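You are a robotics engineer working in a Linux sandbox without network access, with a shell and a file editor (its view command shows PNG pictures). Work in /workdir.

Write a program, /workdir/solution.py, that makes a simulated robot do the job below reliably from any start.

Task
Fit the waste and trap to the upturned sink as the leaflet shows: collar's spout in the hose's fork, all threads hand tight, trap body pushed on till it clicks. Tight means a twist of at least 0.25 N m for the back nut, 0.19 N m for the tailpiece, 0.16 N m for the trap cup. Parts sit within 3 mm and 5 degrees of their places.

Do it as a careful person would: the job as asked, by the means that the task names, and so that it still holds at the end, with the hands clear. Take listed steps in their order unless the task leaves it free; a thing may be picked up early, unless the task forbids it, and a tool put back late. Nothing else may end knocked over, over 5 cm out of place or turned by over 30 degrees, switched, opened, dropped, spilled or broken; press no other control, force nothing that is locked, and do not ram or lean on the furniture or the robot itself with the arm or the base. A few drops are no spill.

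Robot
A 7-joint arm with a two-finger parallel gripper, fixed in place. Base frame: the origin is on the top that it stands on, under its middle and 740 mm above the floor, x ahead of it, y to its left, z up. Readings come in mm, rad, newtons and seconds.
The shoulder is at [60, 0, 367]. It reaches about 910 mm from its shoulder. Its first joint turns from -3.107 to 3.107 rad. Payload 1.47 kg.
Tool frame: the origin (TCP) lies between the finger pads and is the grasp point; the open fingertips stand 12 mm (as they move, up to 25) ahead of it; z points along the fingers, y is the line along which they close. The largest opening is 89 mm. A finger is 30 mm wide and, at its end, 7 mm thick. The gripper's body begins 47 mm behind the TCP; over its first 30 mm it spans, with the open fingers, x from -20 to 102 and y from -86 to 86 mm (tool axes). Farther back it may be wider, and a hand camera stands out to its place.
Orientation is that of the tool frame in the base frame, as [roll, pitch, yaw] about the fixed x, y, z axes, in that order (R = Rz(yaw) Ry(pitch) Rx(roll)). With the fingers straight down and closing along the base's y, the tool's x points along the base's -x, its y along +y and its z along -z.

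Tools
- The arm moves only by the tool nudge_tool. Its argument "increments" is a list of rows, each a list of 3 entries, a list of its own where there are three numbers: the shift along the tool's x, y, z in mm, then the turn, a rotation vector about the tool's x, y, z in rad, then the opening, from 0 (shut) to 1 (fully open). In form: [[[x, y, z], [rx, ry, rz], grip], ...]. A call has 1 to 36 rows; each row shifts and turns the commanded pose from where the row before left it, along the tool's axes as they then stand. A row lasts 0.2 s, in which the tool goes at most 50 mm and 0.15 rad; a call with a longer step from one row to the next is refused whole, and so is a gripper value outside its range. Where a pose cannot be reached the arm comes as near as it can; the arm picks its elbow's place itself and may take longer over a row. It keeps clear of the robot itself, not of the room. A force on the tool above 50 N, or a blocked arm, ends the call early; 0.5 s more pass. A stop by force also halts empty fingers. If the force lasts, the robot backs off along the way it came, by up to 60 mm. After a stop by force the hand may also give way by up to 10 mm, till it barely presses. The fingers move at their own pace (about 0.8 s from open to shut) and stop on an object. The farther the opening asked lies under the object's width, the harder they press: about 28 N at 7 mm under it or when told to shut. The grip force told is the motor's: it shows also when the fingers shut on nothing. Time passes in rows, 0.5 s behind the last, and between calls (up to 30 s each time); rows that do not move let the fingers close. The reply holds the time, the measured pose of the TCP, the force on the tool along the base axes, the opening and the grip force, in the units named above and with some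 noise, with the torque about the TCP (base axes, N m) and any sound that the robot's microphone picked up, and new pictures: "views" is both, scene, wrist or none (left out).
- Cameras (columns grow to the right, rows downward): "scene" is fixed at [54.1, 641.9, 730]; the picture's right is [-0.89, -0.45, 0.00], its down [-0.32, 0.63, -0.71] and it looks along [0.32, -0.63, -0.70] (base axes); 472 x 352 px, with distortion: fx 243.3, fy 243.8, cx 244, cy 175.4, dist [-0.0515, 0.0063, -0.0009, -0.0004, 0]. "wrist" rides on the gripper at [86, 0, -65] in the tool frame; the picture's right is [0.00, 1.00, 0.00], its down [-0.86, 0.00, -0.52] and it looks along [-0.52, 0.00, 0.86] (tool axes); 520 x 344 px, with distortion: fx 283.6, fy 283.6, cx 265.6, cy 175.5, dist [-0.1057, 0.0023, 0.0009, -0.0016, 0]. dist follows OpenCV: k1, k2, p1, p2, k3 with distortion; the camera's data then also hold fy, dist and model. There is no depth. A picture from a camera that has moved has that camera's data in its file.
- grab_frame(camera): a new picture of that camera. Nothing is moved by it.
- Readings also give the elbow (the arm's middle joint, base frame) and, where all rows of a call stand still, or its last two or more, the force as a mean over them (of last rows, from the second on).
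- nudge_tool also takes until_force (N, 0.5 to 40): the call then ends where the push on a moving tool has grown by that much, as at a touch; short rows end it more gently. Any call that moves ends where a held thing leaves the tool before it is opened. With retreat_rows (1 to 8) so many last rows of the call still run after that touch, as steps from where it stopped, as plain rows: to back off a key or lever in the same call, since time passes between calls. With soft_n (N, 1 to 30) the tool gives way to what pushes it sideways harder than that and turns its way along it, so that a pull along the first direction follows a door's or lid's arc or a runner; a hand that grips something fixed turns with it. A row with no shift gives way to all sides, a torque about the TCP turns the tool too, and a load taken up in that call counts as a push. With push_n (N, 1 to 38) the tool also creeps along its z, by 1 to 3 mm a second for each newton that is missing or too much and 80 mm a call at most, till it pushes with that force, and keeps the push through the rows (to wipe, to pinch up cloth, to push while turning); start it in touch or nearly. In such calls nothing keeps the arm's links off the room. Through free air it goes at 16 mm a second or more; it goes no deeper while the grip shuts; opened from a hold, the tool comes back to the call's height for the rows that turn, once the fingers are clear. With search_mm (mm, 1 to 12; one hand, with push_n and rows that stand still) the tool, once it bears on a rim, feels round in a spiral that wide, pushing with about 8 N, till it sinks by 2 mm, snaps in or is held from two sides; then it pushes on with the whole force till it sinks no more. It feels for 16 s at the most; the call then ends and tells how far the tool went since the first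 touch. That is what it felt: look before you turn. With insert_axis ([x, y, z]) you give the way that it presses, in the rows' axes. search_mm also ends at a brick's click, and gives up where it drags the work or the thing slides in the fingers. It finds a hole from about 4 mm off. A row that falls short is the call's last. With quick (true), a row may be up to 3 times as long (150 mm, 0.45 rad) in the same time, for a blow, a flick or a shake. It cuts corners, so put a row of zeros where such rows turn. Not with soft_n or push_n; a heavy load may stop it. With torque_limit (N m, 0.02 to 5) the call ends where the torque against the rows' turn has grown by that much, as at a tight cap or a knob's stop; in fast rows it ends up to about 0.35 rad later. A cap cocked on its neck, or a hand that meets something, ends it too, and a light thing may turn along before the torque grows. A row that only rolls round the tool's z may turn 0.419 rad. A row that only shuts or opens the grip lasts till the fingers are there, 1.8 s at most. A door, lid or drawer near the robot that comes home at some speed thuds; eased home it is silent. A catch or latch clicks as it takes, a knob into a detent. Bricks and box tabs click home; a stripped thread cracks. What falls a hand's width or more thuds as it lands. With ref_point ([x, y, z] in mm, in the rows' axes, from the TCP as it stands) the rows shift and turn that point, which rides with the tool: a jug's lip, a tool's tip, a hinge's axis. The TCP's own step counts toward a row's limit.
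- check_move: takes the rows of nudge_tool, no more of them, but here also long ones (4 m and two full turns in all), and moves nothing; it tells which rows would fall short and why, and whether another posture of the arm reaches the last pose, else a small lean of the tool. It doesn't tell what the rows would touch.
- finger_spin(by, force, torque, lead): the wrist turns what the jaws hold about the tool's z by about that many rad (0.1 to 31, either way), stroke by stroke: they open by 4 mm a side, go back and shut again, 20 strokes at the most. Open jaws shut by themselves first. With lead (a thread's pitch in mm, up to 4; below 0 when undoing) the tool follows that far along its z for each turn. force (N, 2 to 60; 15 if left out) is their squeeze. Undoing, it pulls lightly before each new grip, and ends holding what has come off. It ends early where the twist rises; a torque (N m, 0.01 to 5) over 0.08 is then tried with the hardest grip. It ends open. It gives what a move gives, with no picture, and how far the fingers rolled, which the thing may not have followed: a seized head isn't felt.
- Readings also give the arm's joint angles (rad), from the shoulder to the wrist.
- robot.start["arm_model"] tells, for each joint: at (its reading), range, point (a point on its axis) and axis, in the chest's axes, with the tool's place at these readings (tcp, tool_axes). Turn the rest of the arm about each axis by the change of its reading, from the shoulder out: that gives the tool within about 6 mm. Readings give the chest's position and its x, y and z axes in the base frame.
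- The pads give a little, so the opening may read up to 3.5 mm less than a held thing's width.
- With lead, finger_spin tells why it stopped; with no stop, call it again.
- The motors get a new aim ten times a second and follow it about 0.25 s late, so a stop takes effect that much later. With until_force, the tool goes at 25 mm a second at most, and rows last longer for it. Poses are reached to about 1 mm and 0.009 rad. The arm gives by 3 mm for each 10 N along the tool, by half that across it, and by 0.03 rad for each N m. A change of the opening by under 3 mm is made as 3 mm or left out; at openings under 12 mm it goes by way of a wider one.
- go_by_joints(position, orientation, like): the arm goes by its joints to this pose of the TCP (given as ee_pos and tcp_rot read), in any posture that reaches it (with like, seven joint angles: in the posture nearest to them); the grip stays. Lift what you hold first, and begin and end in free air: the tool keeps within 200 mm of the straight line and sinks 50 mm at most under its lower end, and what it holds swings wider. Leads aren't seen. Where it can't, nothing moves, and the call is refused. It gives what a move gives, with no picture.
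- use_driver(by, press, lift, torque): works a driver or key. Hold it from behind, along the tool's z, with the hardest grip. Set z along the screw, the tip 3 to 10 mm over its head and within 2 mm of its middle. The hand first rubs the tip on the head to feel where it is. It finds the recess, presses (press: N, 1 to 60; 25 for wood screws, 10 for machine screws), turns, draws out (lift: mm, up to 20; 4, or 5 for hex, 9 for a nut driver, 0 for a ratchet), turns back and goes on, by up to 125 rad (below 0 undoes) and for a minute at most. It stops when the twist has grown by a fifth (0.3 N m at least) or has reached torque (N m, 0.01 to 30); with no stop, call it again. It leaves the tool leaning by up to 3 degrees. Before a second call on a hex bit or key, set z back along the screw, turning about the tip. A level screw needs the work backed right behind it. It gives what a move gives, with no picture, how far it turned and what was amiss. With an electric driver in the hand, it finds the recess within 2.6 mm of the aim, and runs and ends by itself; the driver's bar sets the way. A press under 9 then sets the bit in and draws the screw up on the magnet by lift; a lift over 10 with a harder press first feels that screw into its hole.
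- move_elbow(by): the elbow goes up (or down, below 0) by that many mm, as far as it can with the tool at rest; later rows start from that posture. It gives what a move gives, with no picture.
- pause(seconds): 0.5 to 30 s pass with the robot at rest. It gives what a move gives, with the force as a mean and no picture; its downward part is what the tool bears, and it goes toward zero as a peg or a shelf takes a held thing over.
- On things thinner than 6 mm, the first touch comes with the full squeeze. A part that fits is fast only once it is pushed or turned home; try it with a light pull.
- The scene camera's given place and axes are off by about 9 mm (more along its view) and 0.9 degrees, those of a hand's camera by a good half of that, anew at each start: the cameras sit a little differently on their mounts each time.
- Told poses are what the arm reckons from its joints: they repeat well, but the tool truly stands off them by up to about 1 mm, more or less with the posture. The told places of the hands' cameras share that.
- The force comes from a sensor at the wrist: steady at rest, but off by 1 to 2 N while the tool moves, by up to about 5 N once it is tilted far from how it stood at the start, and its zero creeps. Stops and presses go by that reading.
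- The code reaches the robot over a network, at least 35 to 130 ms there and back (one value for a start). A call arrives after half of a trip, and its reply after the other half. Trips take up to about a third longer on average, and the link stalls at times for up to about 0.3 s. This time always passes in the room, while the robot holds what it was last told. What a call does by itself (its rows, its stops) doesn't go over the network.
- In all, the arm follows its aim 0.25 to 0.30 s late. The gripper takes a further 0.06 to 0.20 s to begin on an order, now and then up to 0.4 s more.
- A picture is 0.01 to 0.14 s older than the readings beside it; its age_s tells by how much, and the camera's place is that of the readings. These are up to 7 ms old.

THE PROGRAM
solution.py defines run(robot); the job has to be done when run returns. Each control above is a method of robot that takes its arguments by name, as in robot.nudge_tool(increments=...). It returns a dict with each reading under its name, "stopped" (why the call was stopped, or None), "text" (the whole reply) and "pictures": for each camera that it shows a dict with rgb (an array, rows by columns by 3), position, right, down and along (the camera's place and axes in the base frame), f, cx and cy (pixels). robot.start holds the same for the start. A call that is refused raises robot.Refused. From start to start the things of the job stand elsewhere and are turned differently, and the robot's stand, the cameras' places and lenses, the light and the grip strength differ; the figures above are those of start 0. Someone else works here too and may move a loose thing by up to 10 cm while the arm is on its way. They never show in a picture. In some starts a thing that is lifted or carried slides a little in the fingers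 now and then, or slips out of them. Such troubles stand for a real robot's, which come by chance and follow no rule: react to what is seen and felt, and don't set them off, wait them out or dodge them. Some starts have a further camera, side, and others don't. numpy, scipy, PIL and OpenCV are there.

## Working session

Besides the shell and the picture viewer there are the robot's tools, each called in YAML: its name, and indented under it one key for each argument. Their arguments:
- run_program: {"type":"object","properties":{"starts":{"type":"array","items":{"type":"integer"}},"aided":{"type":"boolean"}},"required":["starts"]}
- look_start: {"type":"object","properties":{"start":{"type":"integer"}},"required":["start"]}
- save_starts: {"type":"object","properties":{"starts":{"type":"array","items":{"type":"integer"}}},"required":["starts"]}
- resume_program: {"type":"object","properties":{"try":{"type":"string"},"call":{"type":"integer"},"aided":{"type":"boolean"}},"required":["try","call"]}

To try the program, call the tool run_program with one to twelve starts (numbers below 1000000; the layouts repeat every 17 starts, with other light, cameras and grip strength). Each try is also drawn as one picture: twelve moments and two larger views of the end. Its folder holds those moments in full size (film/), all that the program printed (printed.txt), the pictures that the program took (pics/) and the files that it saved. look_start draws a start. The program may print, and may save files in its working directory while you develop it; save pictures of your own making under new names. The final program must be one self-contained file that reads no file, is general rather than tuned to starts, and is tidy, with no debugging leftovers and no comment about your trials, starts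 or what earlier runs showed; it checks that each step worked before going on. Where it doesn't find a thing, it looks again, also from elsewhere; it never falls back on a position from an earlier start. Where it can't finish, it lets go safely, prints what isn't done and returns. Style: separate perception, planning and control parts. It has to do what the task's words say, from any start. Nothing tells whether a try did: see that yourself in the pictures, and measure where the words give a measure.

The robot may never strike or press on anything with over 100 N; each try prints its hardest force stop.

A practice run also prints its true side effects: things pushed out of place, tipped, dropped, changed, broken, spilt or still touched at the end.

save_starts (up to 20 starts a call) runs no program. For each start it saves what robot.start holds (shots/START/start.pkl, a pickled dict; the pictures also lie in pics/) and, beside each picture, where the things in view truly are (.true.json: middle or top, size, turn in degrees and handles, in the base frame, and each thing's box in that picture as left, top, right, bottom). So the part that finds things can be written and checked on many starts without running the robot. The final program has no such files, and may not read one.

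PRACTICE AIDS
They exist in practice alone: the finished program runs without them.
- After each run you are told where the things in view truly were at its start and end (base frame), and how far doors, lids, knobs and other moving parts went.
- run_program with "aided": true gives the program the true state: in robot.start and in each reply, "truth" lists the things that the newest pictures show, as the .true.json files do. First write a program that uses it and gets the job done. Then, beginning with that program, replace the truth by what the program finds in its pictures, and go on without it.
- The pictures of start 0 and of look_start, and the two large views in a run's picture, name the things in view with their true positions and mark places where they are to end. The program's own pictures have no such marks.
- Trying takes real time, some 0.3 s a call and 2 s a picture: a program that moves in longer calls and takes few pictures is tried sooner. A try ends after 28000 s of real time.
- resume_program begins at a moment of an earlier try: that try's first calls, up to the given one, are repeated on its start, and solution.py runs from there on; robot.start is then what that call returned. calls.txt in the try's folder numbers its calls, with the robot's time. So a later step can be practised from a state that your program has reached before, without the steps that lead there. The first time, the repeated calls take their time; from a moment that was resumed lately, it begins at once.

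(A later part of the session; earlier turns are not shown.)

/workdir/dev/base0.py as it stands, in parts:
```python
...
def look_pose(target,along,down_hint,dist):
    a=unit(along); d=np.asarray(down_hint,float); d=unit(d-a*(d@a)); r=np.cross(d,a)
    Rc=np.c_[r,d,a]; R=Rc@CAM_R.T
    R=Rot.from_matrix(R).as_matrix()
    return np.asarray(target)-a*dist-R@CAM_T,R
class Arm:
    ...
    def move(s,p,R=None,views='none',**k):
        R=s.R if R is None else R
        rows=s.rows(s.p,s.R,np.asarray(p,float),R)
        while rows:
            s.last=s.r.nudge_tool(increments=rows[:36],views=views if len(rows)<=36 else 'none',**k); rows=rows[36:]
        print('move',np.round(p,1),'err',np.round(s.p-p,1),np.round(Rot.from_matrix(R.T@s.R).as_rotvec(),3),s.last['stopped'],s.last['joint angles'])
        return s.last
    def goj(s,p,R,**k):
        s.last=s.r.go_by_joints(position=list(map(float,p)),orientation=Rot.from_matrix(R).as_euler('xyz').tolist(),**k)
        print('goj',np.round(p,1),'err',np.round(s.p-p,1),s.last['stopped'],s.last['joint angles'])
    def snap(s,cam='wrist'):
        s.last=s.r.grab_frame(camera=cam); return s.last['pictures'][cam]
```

View /workdir/v/a.png

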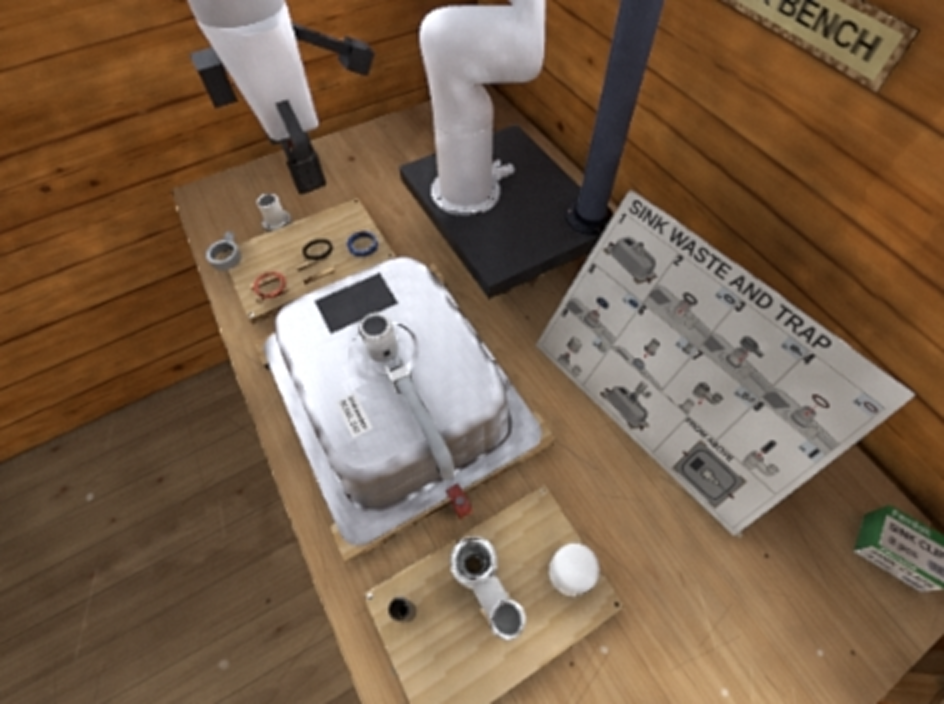

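```bash
cd /workdir; cat >> dev/base0.py <<'E'
JP=np.array([[60,0,367],[60,0,367],[60,0,660],[112.5,0,660],[35,0,1002.6],[35,0,1002.6],[-41,0,1099.6]])
JA=np.array([[0,0,1],[0,1,0],[0,0,1],[0,1,0],[0,0,1],[0,1,0],[0,0,1.]])
LIM=np.array([[-3.05,3.05],[-2.02,2.05],[-3.05,3.05],[-0.05,3.15],[-3.05,3.05],[-1.65,3.1],[-3.05,3.05]])
def fk(q):
    R=np.eye(3); t=np.zeros(3); P=[];A=[]
    for i in range(7):
        P.append(R@JP[i]+t); A.append(R@JA[i])
        Ri=cv2.Rodrigues(JA[i]*q[i])[0]
        t=t+R@(JP[i]-Ri@JP[i]); R=R@Ri
    return R@np.array([-41,0,1249.4])+t,R@np.diag([-1,-1,1.]),np.array(P),np.array(A)
def ik(p,R,q):
    q=np.array(q,float)
    for it in range(60):
        p1,R1,P,A=fk(q)
        e=np.r_[(p-p1)/300,cv2.Rodrigues(R@R1.T)[0].ravel()]
        if np.linalg.norm(e)<1e-3: return q
        J=np.vstack([np.cross(A,p1-P).T/300,A.T])
        dq=J.T@np.linalg.solve(J@J.T+1e-3*np.eye(6),e)
        q=np.clip(q+dq*min(1,0.4/np.abs(dq).max()),LIM[:,0]+.05,LIM[:,1]-.05)
    return None
def canon(p,R):
    best=None
    for j7 in (-2,0,2):
        q=ik(p,R,[np.arctan2(p[1],p[0]-60),0.2,0,1.6,0,1.3,j7])
        if q is not None:
            c=abs(q[2])+abs(q[4])*.5+abs(q[6])*.1
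            if best is None or c<best[0]: best=(c,q)
    return None if best is None else best[1]
E
cat dev/base0.py > solution.py; cat >> solution.py <<'E'
def toolpts(p,R):
    pts=[[x,y,z] for x in (-20,20) for y in (-60,0,60) for z in (14,-20)]+[[x,y,z] for x in (-60,0,50,105) for y in (-86,0,86) for z in (-47,-100,-200)]
    return np.array(pts)@R.T+p
def safe(p,R):
    P=toolpts(p,R)
    ins=(P[:,0]>180)&(P[:,0]<550)&(P[:,1]>40)&(P[:,1]<520)
    waste=np.hypot(P[:,0]-365,P[:,1]-260)<90
    lf=(P[:,0]<150)
    return (P[:,2]>60).all() and (P[ins,2]>170).all() and (P[waste,2]>215).all() and (P[lf,2]>330).all()
def run(robot):
    a=Arm(robot); out=[]
    def view(name,t,az,el,D):
        az,el=np.radians([az,el])
        al=np.array([np.cos(az)*np.cos(el),np.sin(az)*np.cos(el),-np.sin(el)])
        dn=np.array([np.cos(az)*np.sin(el),np.sin(az)*np.sin(el),np.cos(el)])
        p,R=look_pose(t,al,dn,D)
        q=canon(p,R)
        if q is None or not safe(p,R): print('skip',name,az,el); return
        hi=np.r_[p[:2],max(p[2],380)]
        qh=ik(hi,R,q)
        if qh is None: print('skip2'); return
        if a.p[2]<370: a.move(np.r_[a.p[:2],380])
        try: a.goj(hi,R,like=qh.tolist())
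        except robot.Refused as e: print('refused',e); return
        a.move(p,R)
        pic=a.snap(); out.append(dict(name=name,pic=pic,p=a.p,R=a.R,az=az,el=el))
    for az in (0,90,180,270): view('sink',[365,260,150],az,70,330)
    for az in (0,60,130,180,270): view('waste',[365,270,170],az,35,190)
    view('waste',[365,290,170],0,85,190)
    for az,el in ((0,30),(180,30),(0,85),(300,40),(120,55)): view('body',[365,595,60],az,el,190)
    for az,el in ((90,35),(0,60)): view('cup',[257,633,44],az,el,170)
    for az,el in ((180,30),(0,80)): view('tube',[468,564,54],az,el,170)
    for az,el in ((0,28),(0,85),(90,30)): view('tail',[389,-215,33],az,el,170)
    for az,el in ((0,30),(0,85),(150,28)): view('collar',[500,-169,29],az,el,160)
    for az,el in ((90,35),(0,85)): view('nut',[263,-51,25],az,el,160)
    for az,el in ((90,30),(0,85)): view('seal',[344,-81,27],az,el,160)
    for az,el in ((90,30),(0,85)): view('washer',[451,-43,28],az,el,160)
    pickle.dump(out,open('views.pkl','wb'))
E
```

```text
(no output)
```

run_program:
  starts: [35]
  aided: true

```text
start 35: the program crashed; ended at 3 s after 3 calls; force stops 0; side effects: none; picture: runs/005_start35/film.png
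truly, at the start (base frame, mm): waste seal middle [344.0, -81.0, 27.0], turned 93.0 degrees; overflow collar middle [500.0, -169.0, 29.0], turned -116.0 degrees; fibre washer middle [451.0, -43.0, 28.0], turned 93.0 degrees; dip tube middle [468.0, 564.0, 54.0], turned 96.0 degrees; back nut middle [263.0, -51.0, 25.0], turned 8.0 degrees; tailpiece middle [389.0, -215.0, 33.0], turned 1.0 degrees; trap body middle [365.0, 595.0, 60.0], turned 90.0 degrees; trap cup middle [257.0, 633.0, 44.0], turned 97.0 degrees
truly, at the end (base frame, mm): waste seal middle [344.0, -81.0, 27.0], turned 93.0 degrees; overflow collar middle [500.0, -169.0, 29.0], turned -116.0 degrees; fibre washer middle [451.0, -43.0, 28.0], turned 93.0 degrees; dip tube middle [468.0, 564.0, 54.0], turned 96.0 degrees; back nut middle [263.0, -51.0, 25.0], turned 8.0 degrees; tailpiece middle [389.0, -215.0, 33.0], turned 1.0 degrees; trap body middle [365.0, 595.0, 60.0], turned 90.0 degrees; trap cup middle [257.0, 633.0, 44.0], turned 97.0 degrees
goj [324.1 260.  380. ] err [0.  0.5 0.1] None [0.702, -0.241, -0.002, 2.121, 0.127, 1.412, -2.468]
move [324.1 260.  379.8] err [-0.5 -0.7 -0. ] [ 0.002  0.001 -0.005] None [0.703, -0.244, -0.003, 2.124, 0.126, 1.412, -2.477]
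Traceback (most recent call last):
  File "solution.py", line 93, in run
    for az in (0,90,180,270): view('sink',[365,260,150],az,70,330)
                              ~~~~^^^^^^^^^^^^^^^^^^^^^^^^^^^^^^^^
  File "solution.py", line 92, in view
    pic=a.snap(); out.append(dict(name=name,pic=pic,p=a.p,R=a.R,az=az,el=el))
                                                      ^^^
  File "solution.py", line 16, in p
    def p(s): return np.array(s.last['ee_pos'],float)
                              ~~~~~~^^^^^^^^^^
KeyError: 'ee_pos'
```

```bash
ls /workdir/runs/*35/
```

```text
calls.txt
film
film.png
pics
printed.txt
solution.py
```

```bash
cd /workdir; for f in dev/base0.py solution.py; do sed -i "s/s.last=s.r.grab_frame(camera=cam); return s.last\['pictures'\]\[cam\]/return s.r.grab_frame(camera=cam)['pictures'][cam]/" $f; done
```

```text
(no output)
```

run_program:
  starts: [35]
  aided: true

```text
start 35: the program ran to its end; ended at 149 s after 83 calls; force stops 0; side effects: none; picture: runs/006_start35/film.png
truly, at the start (base frame, mm): waste seal middle [344.0, -81.0, 27.0], turned 93.0 degrees; overflow collar middle [500.0, -169.0, 29.0], turned -116.0 degrees; fibre washer middle [451.0, -43.0, 28.0], turned 93.0 degrees; dip tube middle [468.0, 564.0, 54.0], turned 96.0 degrees; back nut middle [263.0, -51.0, 25.0], turned 8.0 degrees; tailpiece middle [389.0, -215.0, 33.0], turned 1.0 degrees; trap body middle [365.0, 595.0, 60.0], turned 90.0 degrees; trap cup middle [257.0, 633.0, 44.0], turned 97.0 degrees
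truly, at the end (base frame, mm): waste seal middle [344.0, -81.0, 27.0], turned 93.0 degrees; overflow collar middle [500.0, -169.0, 29.0], turned -116.0 degrees; fibre washer middle [451.0, -43.0, 28.0], turned 93.0 degrees; dip tube middle [468.0, 564.0, 54.0], turned 96.0 degrees; back nut middle [263.0, -51.0, 25.0], turned 8.0 degrees; tailpiece middle [389.0, -215.0, 33.0], turned 1.0 degrees; trap body middle [365.0, 595.0, 60.0], turned 90.0 degrees; trap cup middle [257.0, 633.0, 44.0], turned 97.0 degrees
 None [-0.813, 0.086, -0.04, 1.794, 0.33, 1.651, 0.681]
goj [ 468.1 -169.   380. ] err [ 0.3  0.  -0.1] None [-2.388, 0.922, 2.122, 2.423, -0.855, 0.892, -2.955]
move [ 468.1 -169.    93.7] err [-0.6  0.1  0.7] [ 0.001 -0.001 -0.001] None [-1.812, 0.935, 1.07, 2.435, -1.995, 0.372, -2.265]
move [ 467.5 -168.9  380. ] err [ 1.6 -1.5 -0.3] [0.    0.001 0.002] None [-2.344, 0.97, 2.105, 2.412, -0.906, 0.935, -2.922]
goj [ 534.7 -169.   380. ] err [0.1 0.5 0. ] None [-0.222, 0.515, -0.082, 1.173, -0.094, 1.892, 2.829]
move [ 534.7 -169.    92.2] err [ 1.3 -1.1 -0.1] [-0.002 -0.001  0.   ] None [-0.201, 0.791, -0.112, 1.58, -0.051, 1.211, 2.873]
move [ 536.  -170.1  380. ] err [-0.7  1.7 -0.5] [ 0.004 -0.004 -0.001] None [-0.176, 0.51, -0.148, 1.187, -0.07, 1.878, 2.813]
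goj [ 529.5 -186.   380. ] err [0.1 0.8 0.1] None [-0.407, 0.651, -0.002, 0.962, 0.066, 2.061, 0.133]
move [ 529.5 -186.    92.6] err [ 0.1  0.5 -0.1] [ 0.002 -0.004 -0.006] None [-0.396, 0.881, -0.012, 1.417, 0.073, 1.386, 0.077]
move [ 529.6 -185.5  380. ] err [-1.7  1.   0.2] [-0.001  0.003 -0.002] None [-0.398, 0.644, -0.023, 0.976, 0.077, 2.059, 0.115]
goj [263.  -77.1 380. ] err [-0.1 -0.1  0.1] None [-0.492, -0.742, -0.171, 2.512, 0.225, 1.604, 0.949]
move [263.  -77.1  92.3] err [ 0.   0.1 -0.1] [-0.003 -0.006 -0.003] None [-0.305, -0.002, -0.271, 2.901, 0.663, 0.59, 0.372]
skip nut 0.0 1.4835298641951802
move [263. -77. 380.] err [-1.3  2.2 -0.6] [ 0.005  0.009 -0.   ] None [-0.469, -0.754, -0.183, 2.519, 0.218, 1.602, 0.962]
goj [ 344.  -112.9  380. ] err [0.9 0.1 0.2] None [-0.454, -0.363, -0.195, 2.264, 0.332, 1.55, 0.887]
move [ 344.  -112.9   91.7] err [-0.7 -0.3 -0.8] [-0.002  0.     0.001] None [-0.414, 0.244, -0.178, 2.564, 0.686, 0.766, 0.377]
move [ 343.3 -113.2  380. ] err [-0.7  0.9  0.1] [0.005 0.004 0.001] None [-0.428, -0.38, -0.22, 2.276, 0.321, 1.541, 0.894]
goj [378.7 -81.  380. ] err [-0.3  0.2  0.2] None [-0.117, -0.124, -0.065, 2.002, -0.087, 1.712, 2.971]
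move [378.7 -81.   90.2] err [-0.1 -0.4  0.1] [-0.002  0.004  0.001] None [-0.122, 0.361, -0.077, 2.346, -0.077, 0.888, 3.004]
move [378.6 -81.4 380. ] err [-1.6  1.1 -0.9] [ 0.002 -0.007 -0.   ] None [-0.098, -0.131, -0.082, 2.011, -0.089, 1.707, 2.972]
goj [451.  -74.9 380. ] err [-0.1 -0.2 -0.6] None [-0.246, -0.129, -0.195, 2.063, 0.435, 1.445, 1.025]
move [451.  -74.9  92.7] err [-1.1  0.3 -0. ] [ 0.001 -0.001 -0.002] None [-0.337, 0.393, -0.044, 2.316, 0.724, 0.78, 0.578]
skip washer 0.0 1.4835298641951802
```

```bash
ls /workdir/runs/*35/
```

```text
/workdir/runs/005_start35/:
calls.txt
film
film.png
pics
printed.txt
solution.py

/workdir/runs/006_start35/:
calls.txt
film
film.png
pics
printed.txt
solution.py
views.pkl
```

```bash
cd /workdir; python3 - <<'E'
import pickle,cv2,numpy as np
V=pickle.load(open('runs/006_start35/views.pkl','rb'))
print([(i,v['name']) for i,v in enumerate(V)])
def sheet(idx,fn,crop,s,cols):
    ims=[]
    for i in idx:
        im=V[i]['pic']['rgb'][::-1,::-1,::-1]
        h,w=im.shape[:2]; cx,cy=w-1-266,h-1-176
        im=im[max(0,cy-crop[1]):cy+crop[1],max(0,cx-crop[0]):cx+crop[0]]
        im=cv2.resize(im,None,fx=s,fy=s,interpolation=cv2.INTER_CUBIC); cv2.putText(im,str(i),(5,25),0,.8,(0,255,0),2); ims.append(im)
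    while len(ims)%cols: ims.append(ims[0]*0)
    cv2.imwrite(fn,np.vstack([np.hstack(ims[i:i+cols]) for i in range(0,len(ims),cols)]))
sheet([0,1],'v/a.png',(250,165),1.5,2)
sheet([i for i,v in enumerate(V) if v['name']=='waste'],'v/b.png',(100,80),2.6,3)
sheet([i for i,v in enumerate(V) if v['name']=='body'],'v/c.png',(130,100),2.6,2)
sheet([i for i,v in enumerate(V) if v['name'] not in ('sink','waste','body')],'v/d.png',(75,75),2.6,4)
E
```

```text
[(0, 'sink'), (1, 'sink'), (2, 'sink'), (3, 'sink'), (4, 'waste'), (5, 'waste'), (6, 'waste'), (7, 'waste'), (8, 'waste'), (9, 'waste'), (10, 'body'), (11, 'cup'), (12, 'tail'), (13, 'tail'), (14, 'tail'), (15, 'collar'), (16, 'collar'), (17, 'collar'), (18, 'nut'), (19, 'seal'), (20, 'seal'), (21, 'washer')]
```

View /workdir/v/a.png

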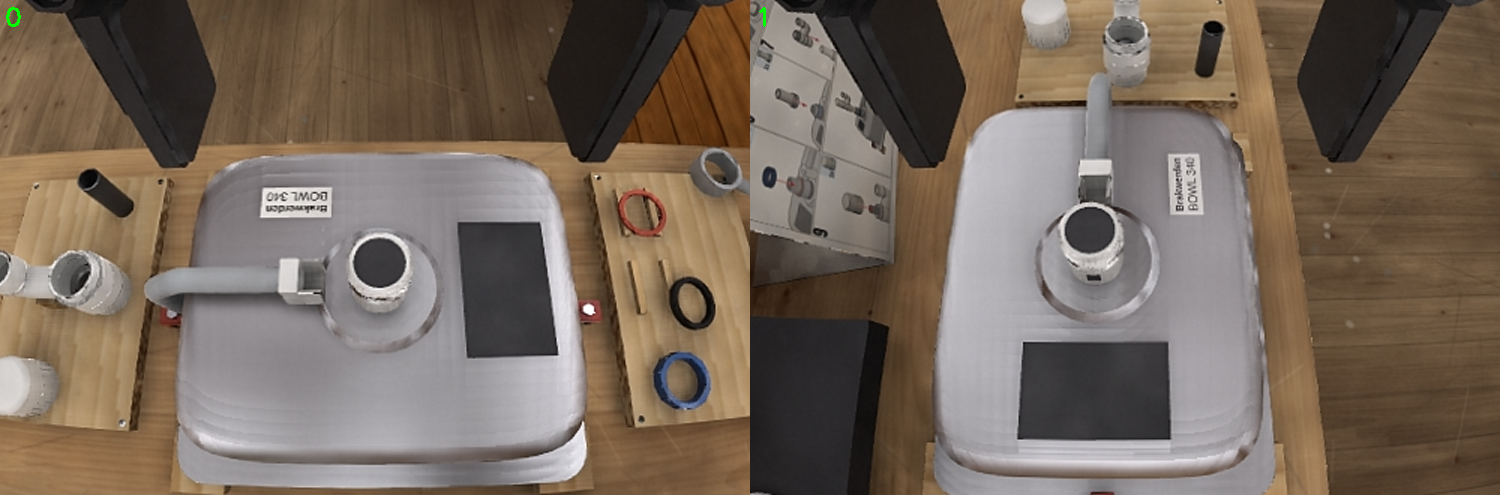

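View /workdir/v/b.png

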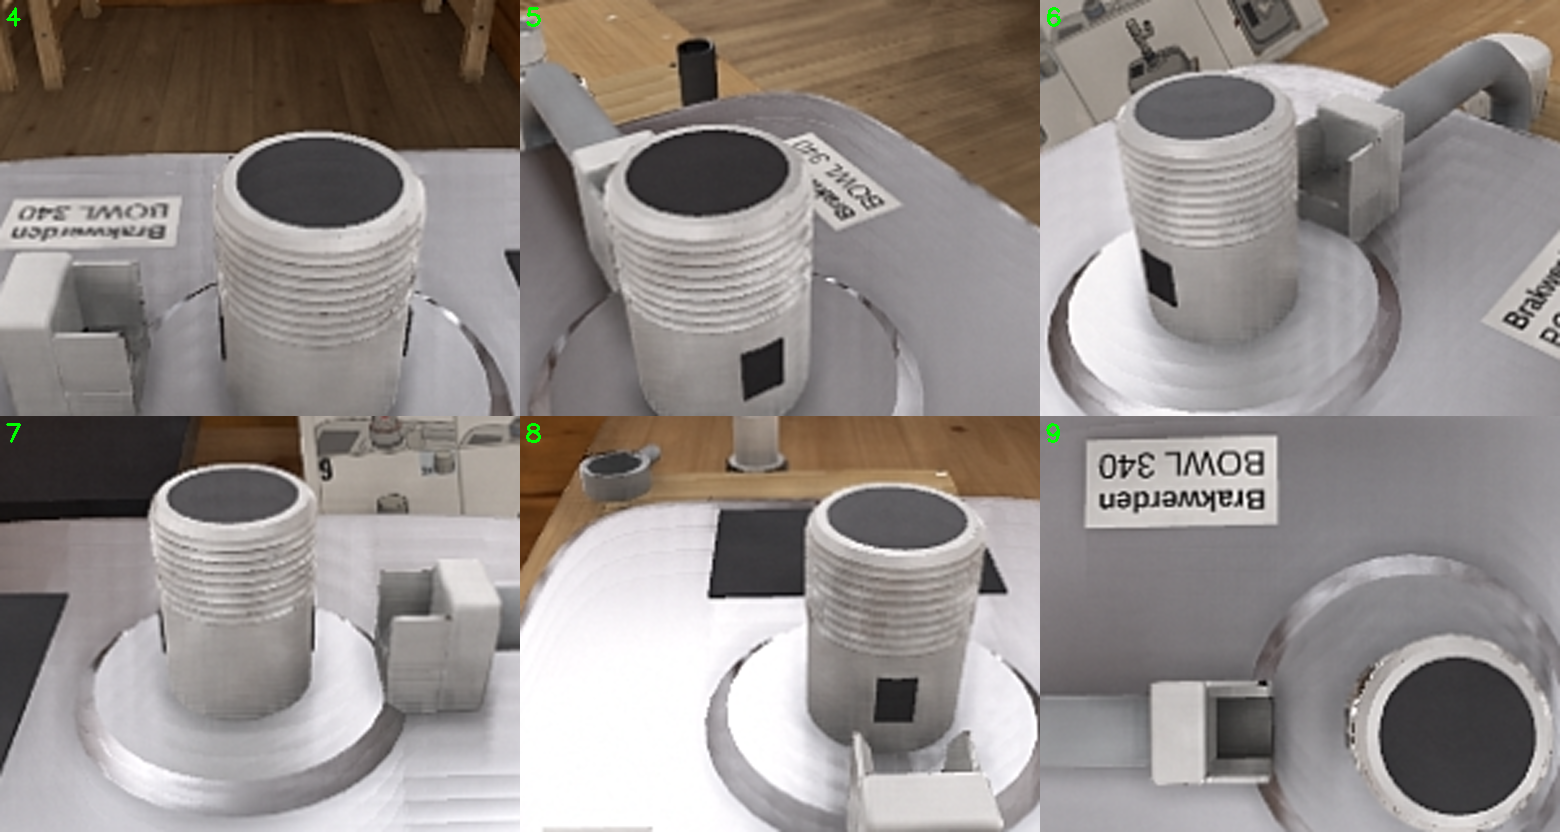

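View /workdir/v/c.png

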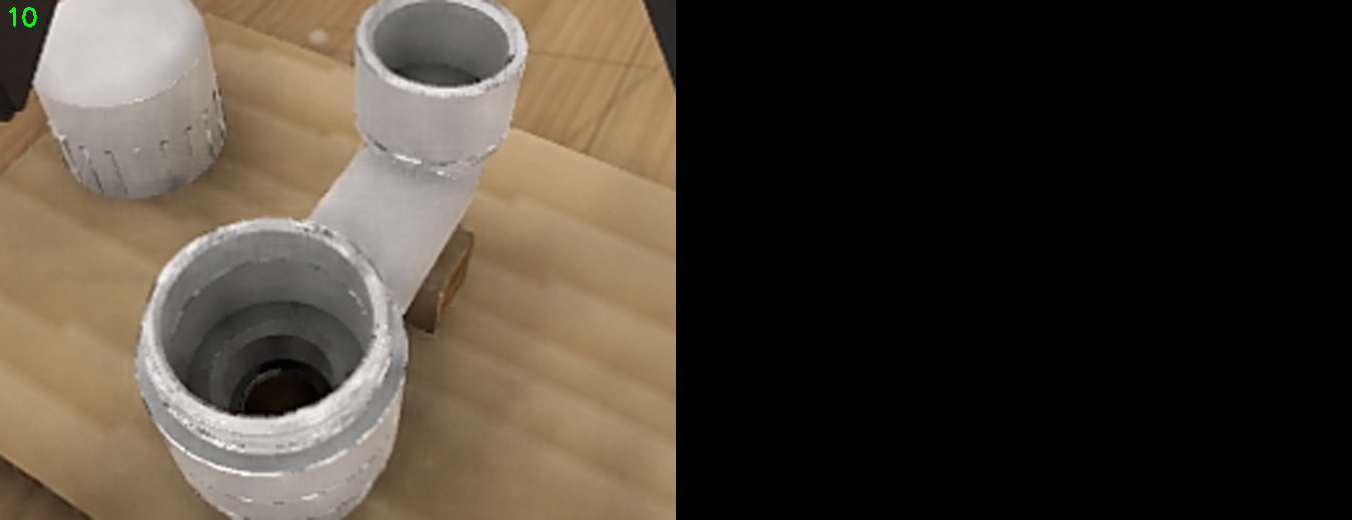

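View /workdir/v/d.png

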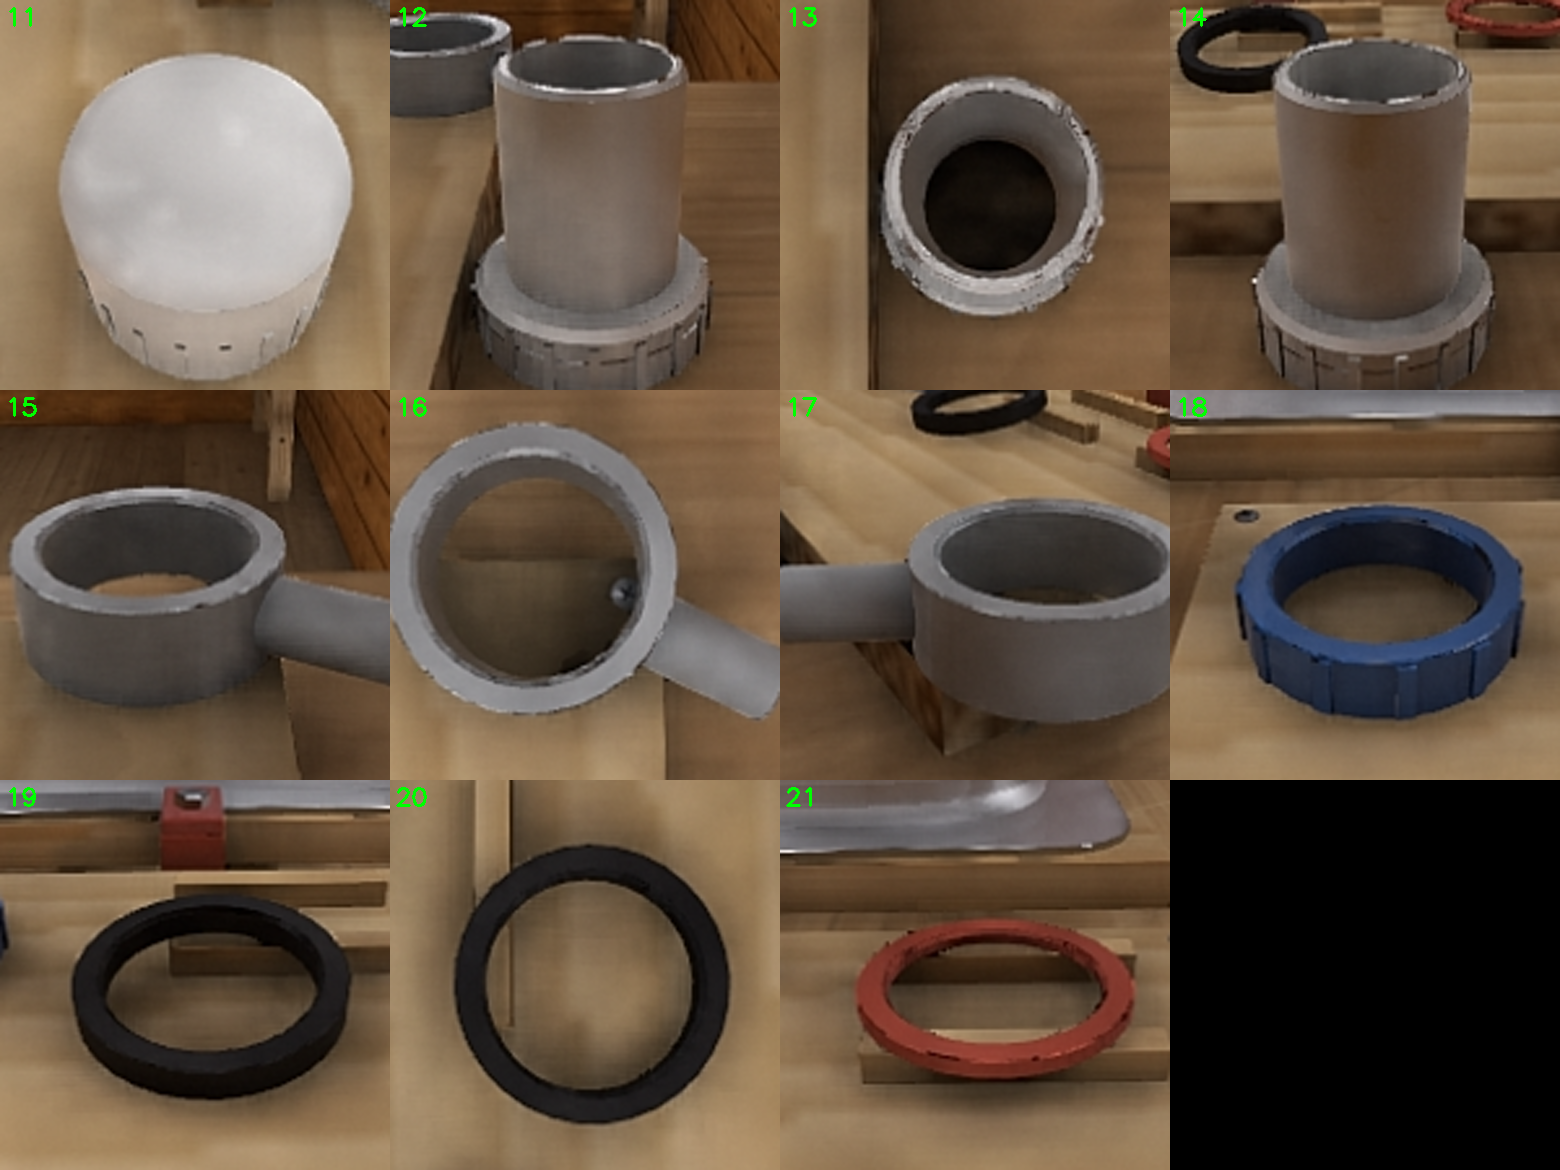

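```bash
cd /workdir; cat > dev/meas.py <<'E'
import pickle,cv2,numpy as np
from scipy.spatial.transform import Rotation as Rot
from scipy.optimize import least_squares
from scipy.ndimage import map_coordinates
np.set_printoptions(precision=2,suppress=True,linewidth=160)
class Cam:
    def __init__(s,pic,corr=np.zeros(6)):
        s.pic=pic; s.R0=np.c_[pic['right'],pic['down'],pic['along']]; s.c0=np.array(pic['position']); s.set(corr)
        s.K=np.array([[pic['f'],0,pic['cx']],[0,pic['fy'],pic['cy']],[0,0,1]]); s.d=np.array(pic['dist'])
        s.g=cv2.cvtColor(pic['rgb'],cv2.COLOR_RGB2GRAY).astype(np.float32)
    def set(s,c):
        s.R=s.R0@Rot.from_rotvec(c[3:]/300).as_matrix(); s.c=s.c0+s.R0@c[:3]
    def proj(s,P):
        Q=(np.asarray(P,float)-s.c)@s.R; x=Q[...,0]/Q[...,2]; y=Q[...,1]/Q[...,2]; r=x*x+y*y; k1,k2,p1,p2,_=s.d
        f=1+k1*r+k2*r*r
        return np.stack([s.K[0,0]*(x*f+2*p1*x*y+p2*(r+2*x*x))+s.K[0,2],s.K[1,1]*(y*f+p1*(r+2*y*y)+2*p2*x*y)+s.K[1,2]],-1)
    def ray(s,u):
        x=cv2.undistortPoints(np.array(u,float).reshape(-1,1,2),s.K,s.d)[:,0]
        return np.c_[x,np.ones(len(x))]@s.R.T
    def hit(s,u,z):
        d=s.ray(u); return s.c+d*((z-s.c[2])/d[:,2])[:,None]
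def tri(cams,us):
    A=np.zeros((3,3));b=np.zeros(3)
    for c,u in zip(cams,us):
        d=c.ray(u)[0]; d/=np.linalg.norm(d); M=np.eye(3)-np.outer(d,d); A+=M;b+=M@c.c
    return np.linalg.solve(A,b)
E
cat > dev/m1.py <<'E'
from meas import *
V=pickle.load(open('../runs/006_start35/views.pkl','rb'))
C=[Cam(v['pic']) for v in V]
def un(u,off=0): return np.array([519-(16+(u[0]-off)/1.5),343-(2+u[1]/1.5)])-np.array([-3,0])*0
def un(u,off=0): return np.array([519-(3+(u[0]-off)/1.5),343-(2+u[1]/1.5)])
print('disc',tri(C[:2],[un((378,257)),un((1090,228),750)]))
for a,b in [((458,222),(1169,341)),((541,222),(1171,439)),((557,356),(1018,439)),((467,358),(1024,341))]: print('pad',tri(C[:2],[un(a),un(b,750)]))
for a,b in [((261,186),(1199,153)),((332,186),(1202,215)),((332,218),(1170,215)),((260,218),(1168,153))]: print('lab',tri(C[:2],[un(a),un(b,750)]))
E
cd dev; python3 m1.py
```

```text
disc [341.35 258.99 196.42]
pad [397.9  191.92 128.3 ]
pad [397.51 120.34 129.96]
pad [284.77 118.58 123.62]
pad [284.42 191.26 125.82]
lab [432.01 363.69 126.89]
lab [430.31 299.65 129.63]
lab [402.12 299.7  126.61]
lab [402.54 362.81 125.68]
```

```bash
cd /workdir/dev; cat > m2.py <<'E'
from meas import *
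V=pickle.load(open('../runs/006_start35/views.pkl','rb'))
C=[Cam(v['pic']) for v in V]
# params: corr6, x,y,yaw, zdisc, rdisc, zpad, pad u0,u1,v0,v1, lab u0,u1,v0,v1,zlab
x=np.r_[np.zeros(6),341.3,259,90,196,17,127,-140,-67,-57,57,40,104,-90,-61,127]
def feats(x):
    o=np.r_[x[6:8],0]; a=np.radians(x[8]); U=np.array([np.cos(a),np.sin(a),0]);W=np.array([-np.sin(a),np.cos(a),0]);Z=np.array([0,0,1.])
    P=[];T=[];S=[]
    t=np.linspace(0,2*np.pi,40,endpoint=False)
    P.append(o+Z*x[9]+x[10]*(np.outer(np.cos(t),U)+np.outer(np.sin(t),W)));T.append(np.outer(np.cos(t),U)+np.outer(np.sin(t),W));S.append(np.ones(40))
    for (u0,u1,v0,v1),z,sg in ((x[12:16],x[11],1),(x[16:20],x[20],-1)):
        s=np.linspace(.1,.9,10)
        for uu,n in((u0,-U),(u1,U)): P.append(o+Z*z+U*uu+np.outer(v0+(v1-v0)*s,W));T.append(np.tile(n,(10,1)));S.append(np.full(10,sg))
        for vv,n in((v0,-W),(v1,W)): P.append(o+Z*z+W*vv+np.outer(u0+(u1-u0)*s,U));T.append(np.tile(n,(10,1)));S.append(np.full(10,sg))
    return np.vstack(P),np.vstack(T),np.concatenate(S)
use=C[:10]
for rng in (12,8,5,3,2,2):
    P,N,S=feats(x); obs=[]
    for c in use:
        c.set(x[:6]); u=c.proj(P); t=c.proj(P+np.cross([0,0,1],N)*.1)-u; t/=np.linalg.norm(t,axis=1)[:,None]
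        n=np.c_[t[:,1],-t[:,0]]; n*=np.sign(((c.proj(P+N*.1)-u)*n).sum(1))[:,None]
        s=np.arange(-rng-1,rng+1.01,.25); q=u[:,None]+s[None,:,None]*n[:,None]
        g=cv2.GaussianBlur(c.g,(0,0),.7)
        I=map_coordinates(g,[q[...,1],q[...,0]],order=1); D=(I[:,4:]-I[:,:-4])*S[:,None]; sm=s[2:-2]
        k=D.argmax(1); w=np.clip(D-0.5*D.max(1)[:,None],0,None)*(np.abs(sm[None]-sm[k][:,None])<2); off=(w*sm).sum(1)/(w.sum(1)+1e-9)
        ok=(D.max(1)>12)&(u[:,0]>5)&(u[:,0]<515)&(u[:,1]>5)&(u[:,1]<339)&(((P-c.c)@c.R[:,2])>50)&(np.abs(off)<rng)&((u[:,1]<225)|(np.abs(u[:,0]-265)<110))
        ok&=np.linalg.norm(((P-c.c)@c.R)[:,:2],axis=1)<1.3*((P-c.c)@c.R)[:,2]
        obs.append((ok,u+off[:,None]*n,n))
    def res(x,sep=False):
        P,_,_=feats(x); r=[]
        for c,(ok,q,n) in zip(use,obs):
            c.set(x[:6]); r.append(((c.proj(P[ok])-q[ok])*n[ok]).sum(1))
        return r if sep else np.concatenate(r)
    x=least_squares(res,x,loss='cauchy',f_scale=rng/5).x
    print(rng,x,np.median(np.abs(res(x))))
print([(len(r),round(float(np.median(np.abs(r))),2)) for r in res(x,True)])
np.save('corr35.npy',x)
E
python3 m2.py
```

```text
12 [   2.02    3.13    5.24    1.53    0.51    3.65  339.37  260.54   90.01  197.45   16.54  133.11 -135.    -64.69  -54.96   55.2    40.57  100.52  -88.81
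  -71.23  131.76] 0.3189122157807353
8 [   1.79    2.98    4.84    1.23    0.79    3.56  339.34  260.51   89.99  197.57   16.82  133.2  -135.17  -64.8   -55.15   55.17   40.12   99.93  -88.88
  -71.92  132.86] 0.1596689249031368
5 [   1.8     2.93    4.77    1.19    0.79    3.58  339.32  260.51   89.97  197.55   16.83  133.15 -135.22  -64.82  -55.2    55.17   40.05  100.12  -88.98
  -71.98  132.82] 0.14392223069730925
3 [   1.8     2.92    4.84    1.17    0.79    3.62  339.32  260.51   89.95  197.53   16.83  133.13 -135.19  -64.8   -55.21   55.12   40.06  100.14  -88.94
  -71.98  132.81] 0.14246440880250455
2 [   1.82    2.93    4.81    1.19    0.77    3.7   339.32  260.52   89.94  197.54   16.83  133.09 -135.23  -64.8   -55.22   55.11   40.07  100.14  -88.95
  -71.99  132.8 ] 0.13743453397901595
2 [   1.82    2.93    4.81    1.19    0.77    3.7   339.32  260.52   89.94  197.54   16.83  133.09 -135.23  -64.8   -55.22   55.11   40.07  100.14  -88.95
  -71.99  132.8 ] 0.1379357473671594
[(120, 0.09), (120, 0.07), (120, 0.09), (120, 0.11), (120, 0.18), (93, 0.17), (107, 0.2), (89, 0.24), (83, 0.22), (120, 0.2)]
```

```bash
cd /workdir; sed -i "s/        print('move'.*/        pass/; s/        print('goj'.*/        pass/" dev/base0.py; cat dev/base0.py > solution.py; cat >> solution.py <<'E'
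def toolpts(p,R):
    pts=[[x,y,z] for x in (-20,20) for y in (-60,0,60) for z in (14,-20)]+[[x,y,z] for x in (-60,0,50,105) for y in (-86,0,86) for z in (-47,-100,-200)]
    return np.array(pts)@R.T+p
def run(robot):
    a=Arm(robot); out=[]
    T={t['name']:t for t in robot.start['truth']}
    up=T['trap body']['tilt']<5
    W=np.array([340,260,0]) if up else np.array([340,210,0])
    def safe(p,R):
        P=toolpts(p,R); d=P-W
        ins=(abs(d[:,0])<160)&(abs(d[:,1])<200)
        waste=np.hypot(d[:,0],d[:,1])<70
        lf=(P[:,0]<150)
        return (P[:,2]>(100 if up else 80)).all() and (P[ins,2]>170).all() and (P[waste,2]>215).all() and (P[lf,2]>330).all()
    def view(name,t,az,el,D):
        az,el=np.radians([az,el])
        al=np.array([np.cos(az)*np.cos(el),np.sin(az)*np.cos(el),-np.sin(el)])
        dn=np.array([np.cos(az)*np.sin(el),np.sin(az)*np.sin(el),np.cos(el)])
        p,R=look_pose(t,al,dn,D)
        q=canon(p,R)
        if q is None or not safe(p,R): print('skip',name,az,el,q is None); return
        hi=np.r_[p[:2],max(p[2],330)]
        qh=ik(hi,R,q)
        if qh is None: print('skip2',name); return
        if a.p[2]<320: a.move(np.r_[a.p[:2],330])
        try: a.goj(hi,R,like=qh.tolist())
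        except robot.Refused as e: print('refused',e); return
        a.move(p,R)
        pic=a.snap(); out.append(dict(name=name,pic=pic,p=a.p,R=a.R,az=az,el=el))
    for az in (20,90,180,270): view('sink',W+[0,0,150],az,60,260)
    if up:
        for az,el in ((20,35),(-10,35),(60,85),(300,45),(90,80),(45,50),(330,35)): view('body',[365,595,70],az,el,200)
        for az,el in ((300,35),(270,35),(330,40)): view('cup',[257,633,50],az,el,200)
        for az,el in ((20,35),(60,80),(330,35)): view('tube',[468,564,60],az,el,190)
    else:
        for az,el in ((90,85),(30,85),(15,35),(330,40),(60,45),(100,50)): view('body',T['trap body']['centre'],az,el,200)
        for az,el in ((270,85),(300,35),(250,35),(160,35),(200,35),(90,35)): view('tail',[203,-303,24],az,el,190)
    pickle.dump(out,open('views.pkl','wb'))
E
```

```text
(no output)
```

run_program:
  starts: [35,13]
  aided: true

```text
start 35: the program ran to its end; ended at 25 s after 19 calls; force stops 0; side effects: none; picture: runs/007_start35/film.png
truly, at the start (base frame, mm): waste seal middle [344.0, -81.0, 27.0], turned 93.0 degrees; overflow collar middle [500.0, -169.0, 29.0], turned -116.0 degrees; fibre washer middle [451.0, -43.0, 28.0], turned 93.0 degrees; dip tube middle [468.0, 564.0, 54.0], turned 96.0 degrees; back nut middle [263.0, -51.0, 25.0], turned 8.0 degrees; tailpiece middle [389.0, -215.0, 33.0], turned 1.0 degrees; trap body middle [365.0, 595.0, 60.0], turned 90.0 degrees; trap cup middle [257.0, 633.0, 44.0], turned 97.0 degrees
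truly, at the end (base frame, mm): waste seal middle [344.0, -81.0, 27.0], turned 93.0 degrees; overflow collar middle [500.0, -169.0, 29.0], turned -116.0 degrees; fibre washer middle [451.0, -43.0, 28.0], turned 93.0 degrees; dip tube middle [468.0, 564.0, 54.0], turned 96.0 degrees; back nut middle [263.0, -51.0, 25.0], turned 8.0 degrees; tailpiece middle [389.0, -215.0, 33.0], turned 1.0 degrees; trap body middle [365.0, 595.0, 60.0], turned 90.0 degrees; trap cup middle [257.0, 633.0, 44.0], turned 97.0 degrees; leaflet middle [-36.0, 493.0, 133.0], turned 100.0 degrees
skip body 0.3490658503988659 0.6108652381980153 False
skip body -0.17453292519943295 0.6108652381980153 False
skip body 1.0471975511965976 1.4835298641951802 True
skip body 5.235987755982989 0.7853981633974483 True
skip body 1.5707963267948966 1.3962634015954636 True
skip body 5.759586531581287 0.6108652381980153 False
skip cup 5.235987755982989 0.6108652381980153 True
skip cup 4.71238898038469 0.6108652381980153 True
skip cup 5.759586531581287 0.6981317007977318 False
skip tube 0.3490658503988659 0.6108652381980153 False
skip tube 1.0471975511965976 1.3962634015954636 True
skip2 tube

start 13: the program ran to its end; ended at 54 s after 31 calls; force stops 0; side effects: none; picture: runs/007_start13/film.png
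truly, at the start (base frame, mm): waste seal middle [276.0, -133.0, 22.0], turned 79.0 degrees; overflow collar middle [482.0, -276.0, 11.0], turned -58.0 degrees; fibre washer middle [455.0, -90.0, 28.0], turned 90.0 degrees; dip tube middle [311.0, 429.0, 36.0], turned 139.0 degrees; back nut middle [383.0, -268.0, 7.0], turned -48.0 degrees; tailpiece middle [203.0, -303.0, 24.0], turned 160.0 degrees; trap body middle [406.0, 637.0, 43.0], turned 15.0 degrees; trap cup middle [434.0, 522.0, 44.0], turned 41.0 degrees
truly, at the end (base frame, mm): waste seal middle [276.0, -133.0, 22.0], turned 79.0 degrees; overflow collar middle [482.0, -276.0, 11.0], turned -58.0 degrees; fibre washer middle [455.0, -90.0, 28.0], turned 90.0 degrees; dip tube middle [311.0, 429.0, 36.0], turned 139.0 degrees; back nut middle [383.0, -268.0, 7.0], turned -48.0 degrees; tailpiece middle [203.0, -303.0, 24.0], turned 160.0 degrees; trap body middle [406.0, 637.0, 43.0], turned 15.0 degrees; trap cup middle [434.0, 522.0, 44.0], turned 41.0 degrees
skip body 1.5707963267948966 1.4835298641951802 True
skip body 0.5235987755982988 1.4835298641951802 True
skip body 5.759586531581287 0.6981317007977318 True
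skip2 body
skip tail 4.71238898038469 1.4835298641951802 False
skip tail 5.235987755982989 0.6108652381980153 True
skip tail 4.363323129985824 0.6108652381980153 False
skip tail 1.5707963267948966 0.6108652381980153 False
```

```bash
cd /workdir; cat > dev/sheet.py <<'E'
import pickle,cv2,numpy as np
def sheet(pics,fn,crop,s,cols,labels=None):
    ims=[]
    for i,p in enumerate(pics):
        im=p['rgb'][::-1,::-1,::-1]
        h,w=im.shape[:2]; cx,cy=w-1-266,h-1-176
        im=im[max(0,cy-crop[1]):cy+crop[1],max(0,cx-crop[0]):cx+crop[0]]
        im=cv2.resize(im,None,fx=s,fy=s,interpolation=cv2.INTER_CUBIC); cv2.putText(im,str(labels[i] if labels else i),(5,25),0,.8,(0,255,0),2); ims.append(im)
    while len(ims)%cols: ims.append(ims[0]*0)
    cv2.imwrite(fn,np.vstack([np.hstack(ims[i:i+cols]) for i in range(0,len(ims),cols)]))
E
cd dev; python3 - <<'E'
from sheet import *
V=pickle.load(open('../runs/007_start13/views.pkl','rb'))[4:]+pickle.load(open('../runs/007_start35/views.pkl','rb'))[4:]
sheet([v['pic'] for v in V],'../v/a.png',(120,100),2.2,3)
E
```

```text
(no output)
```

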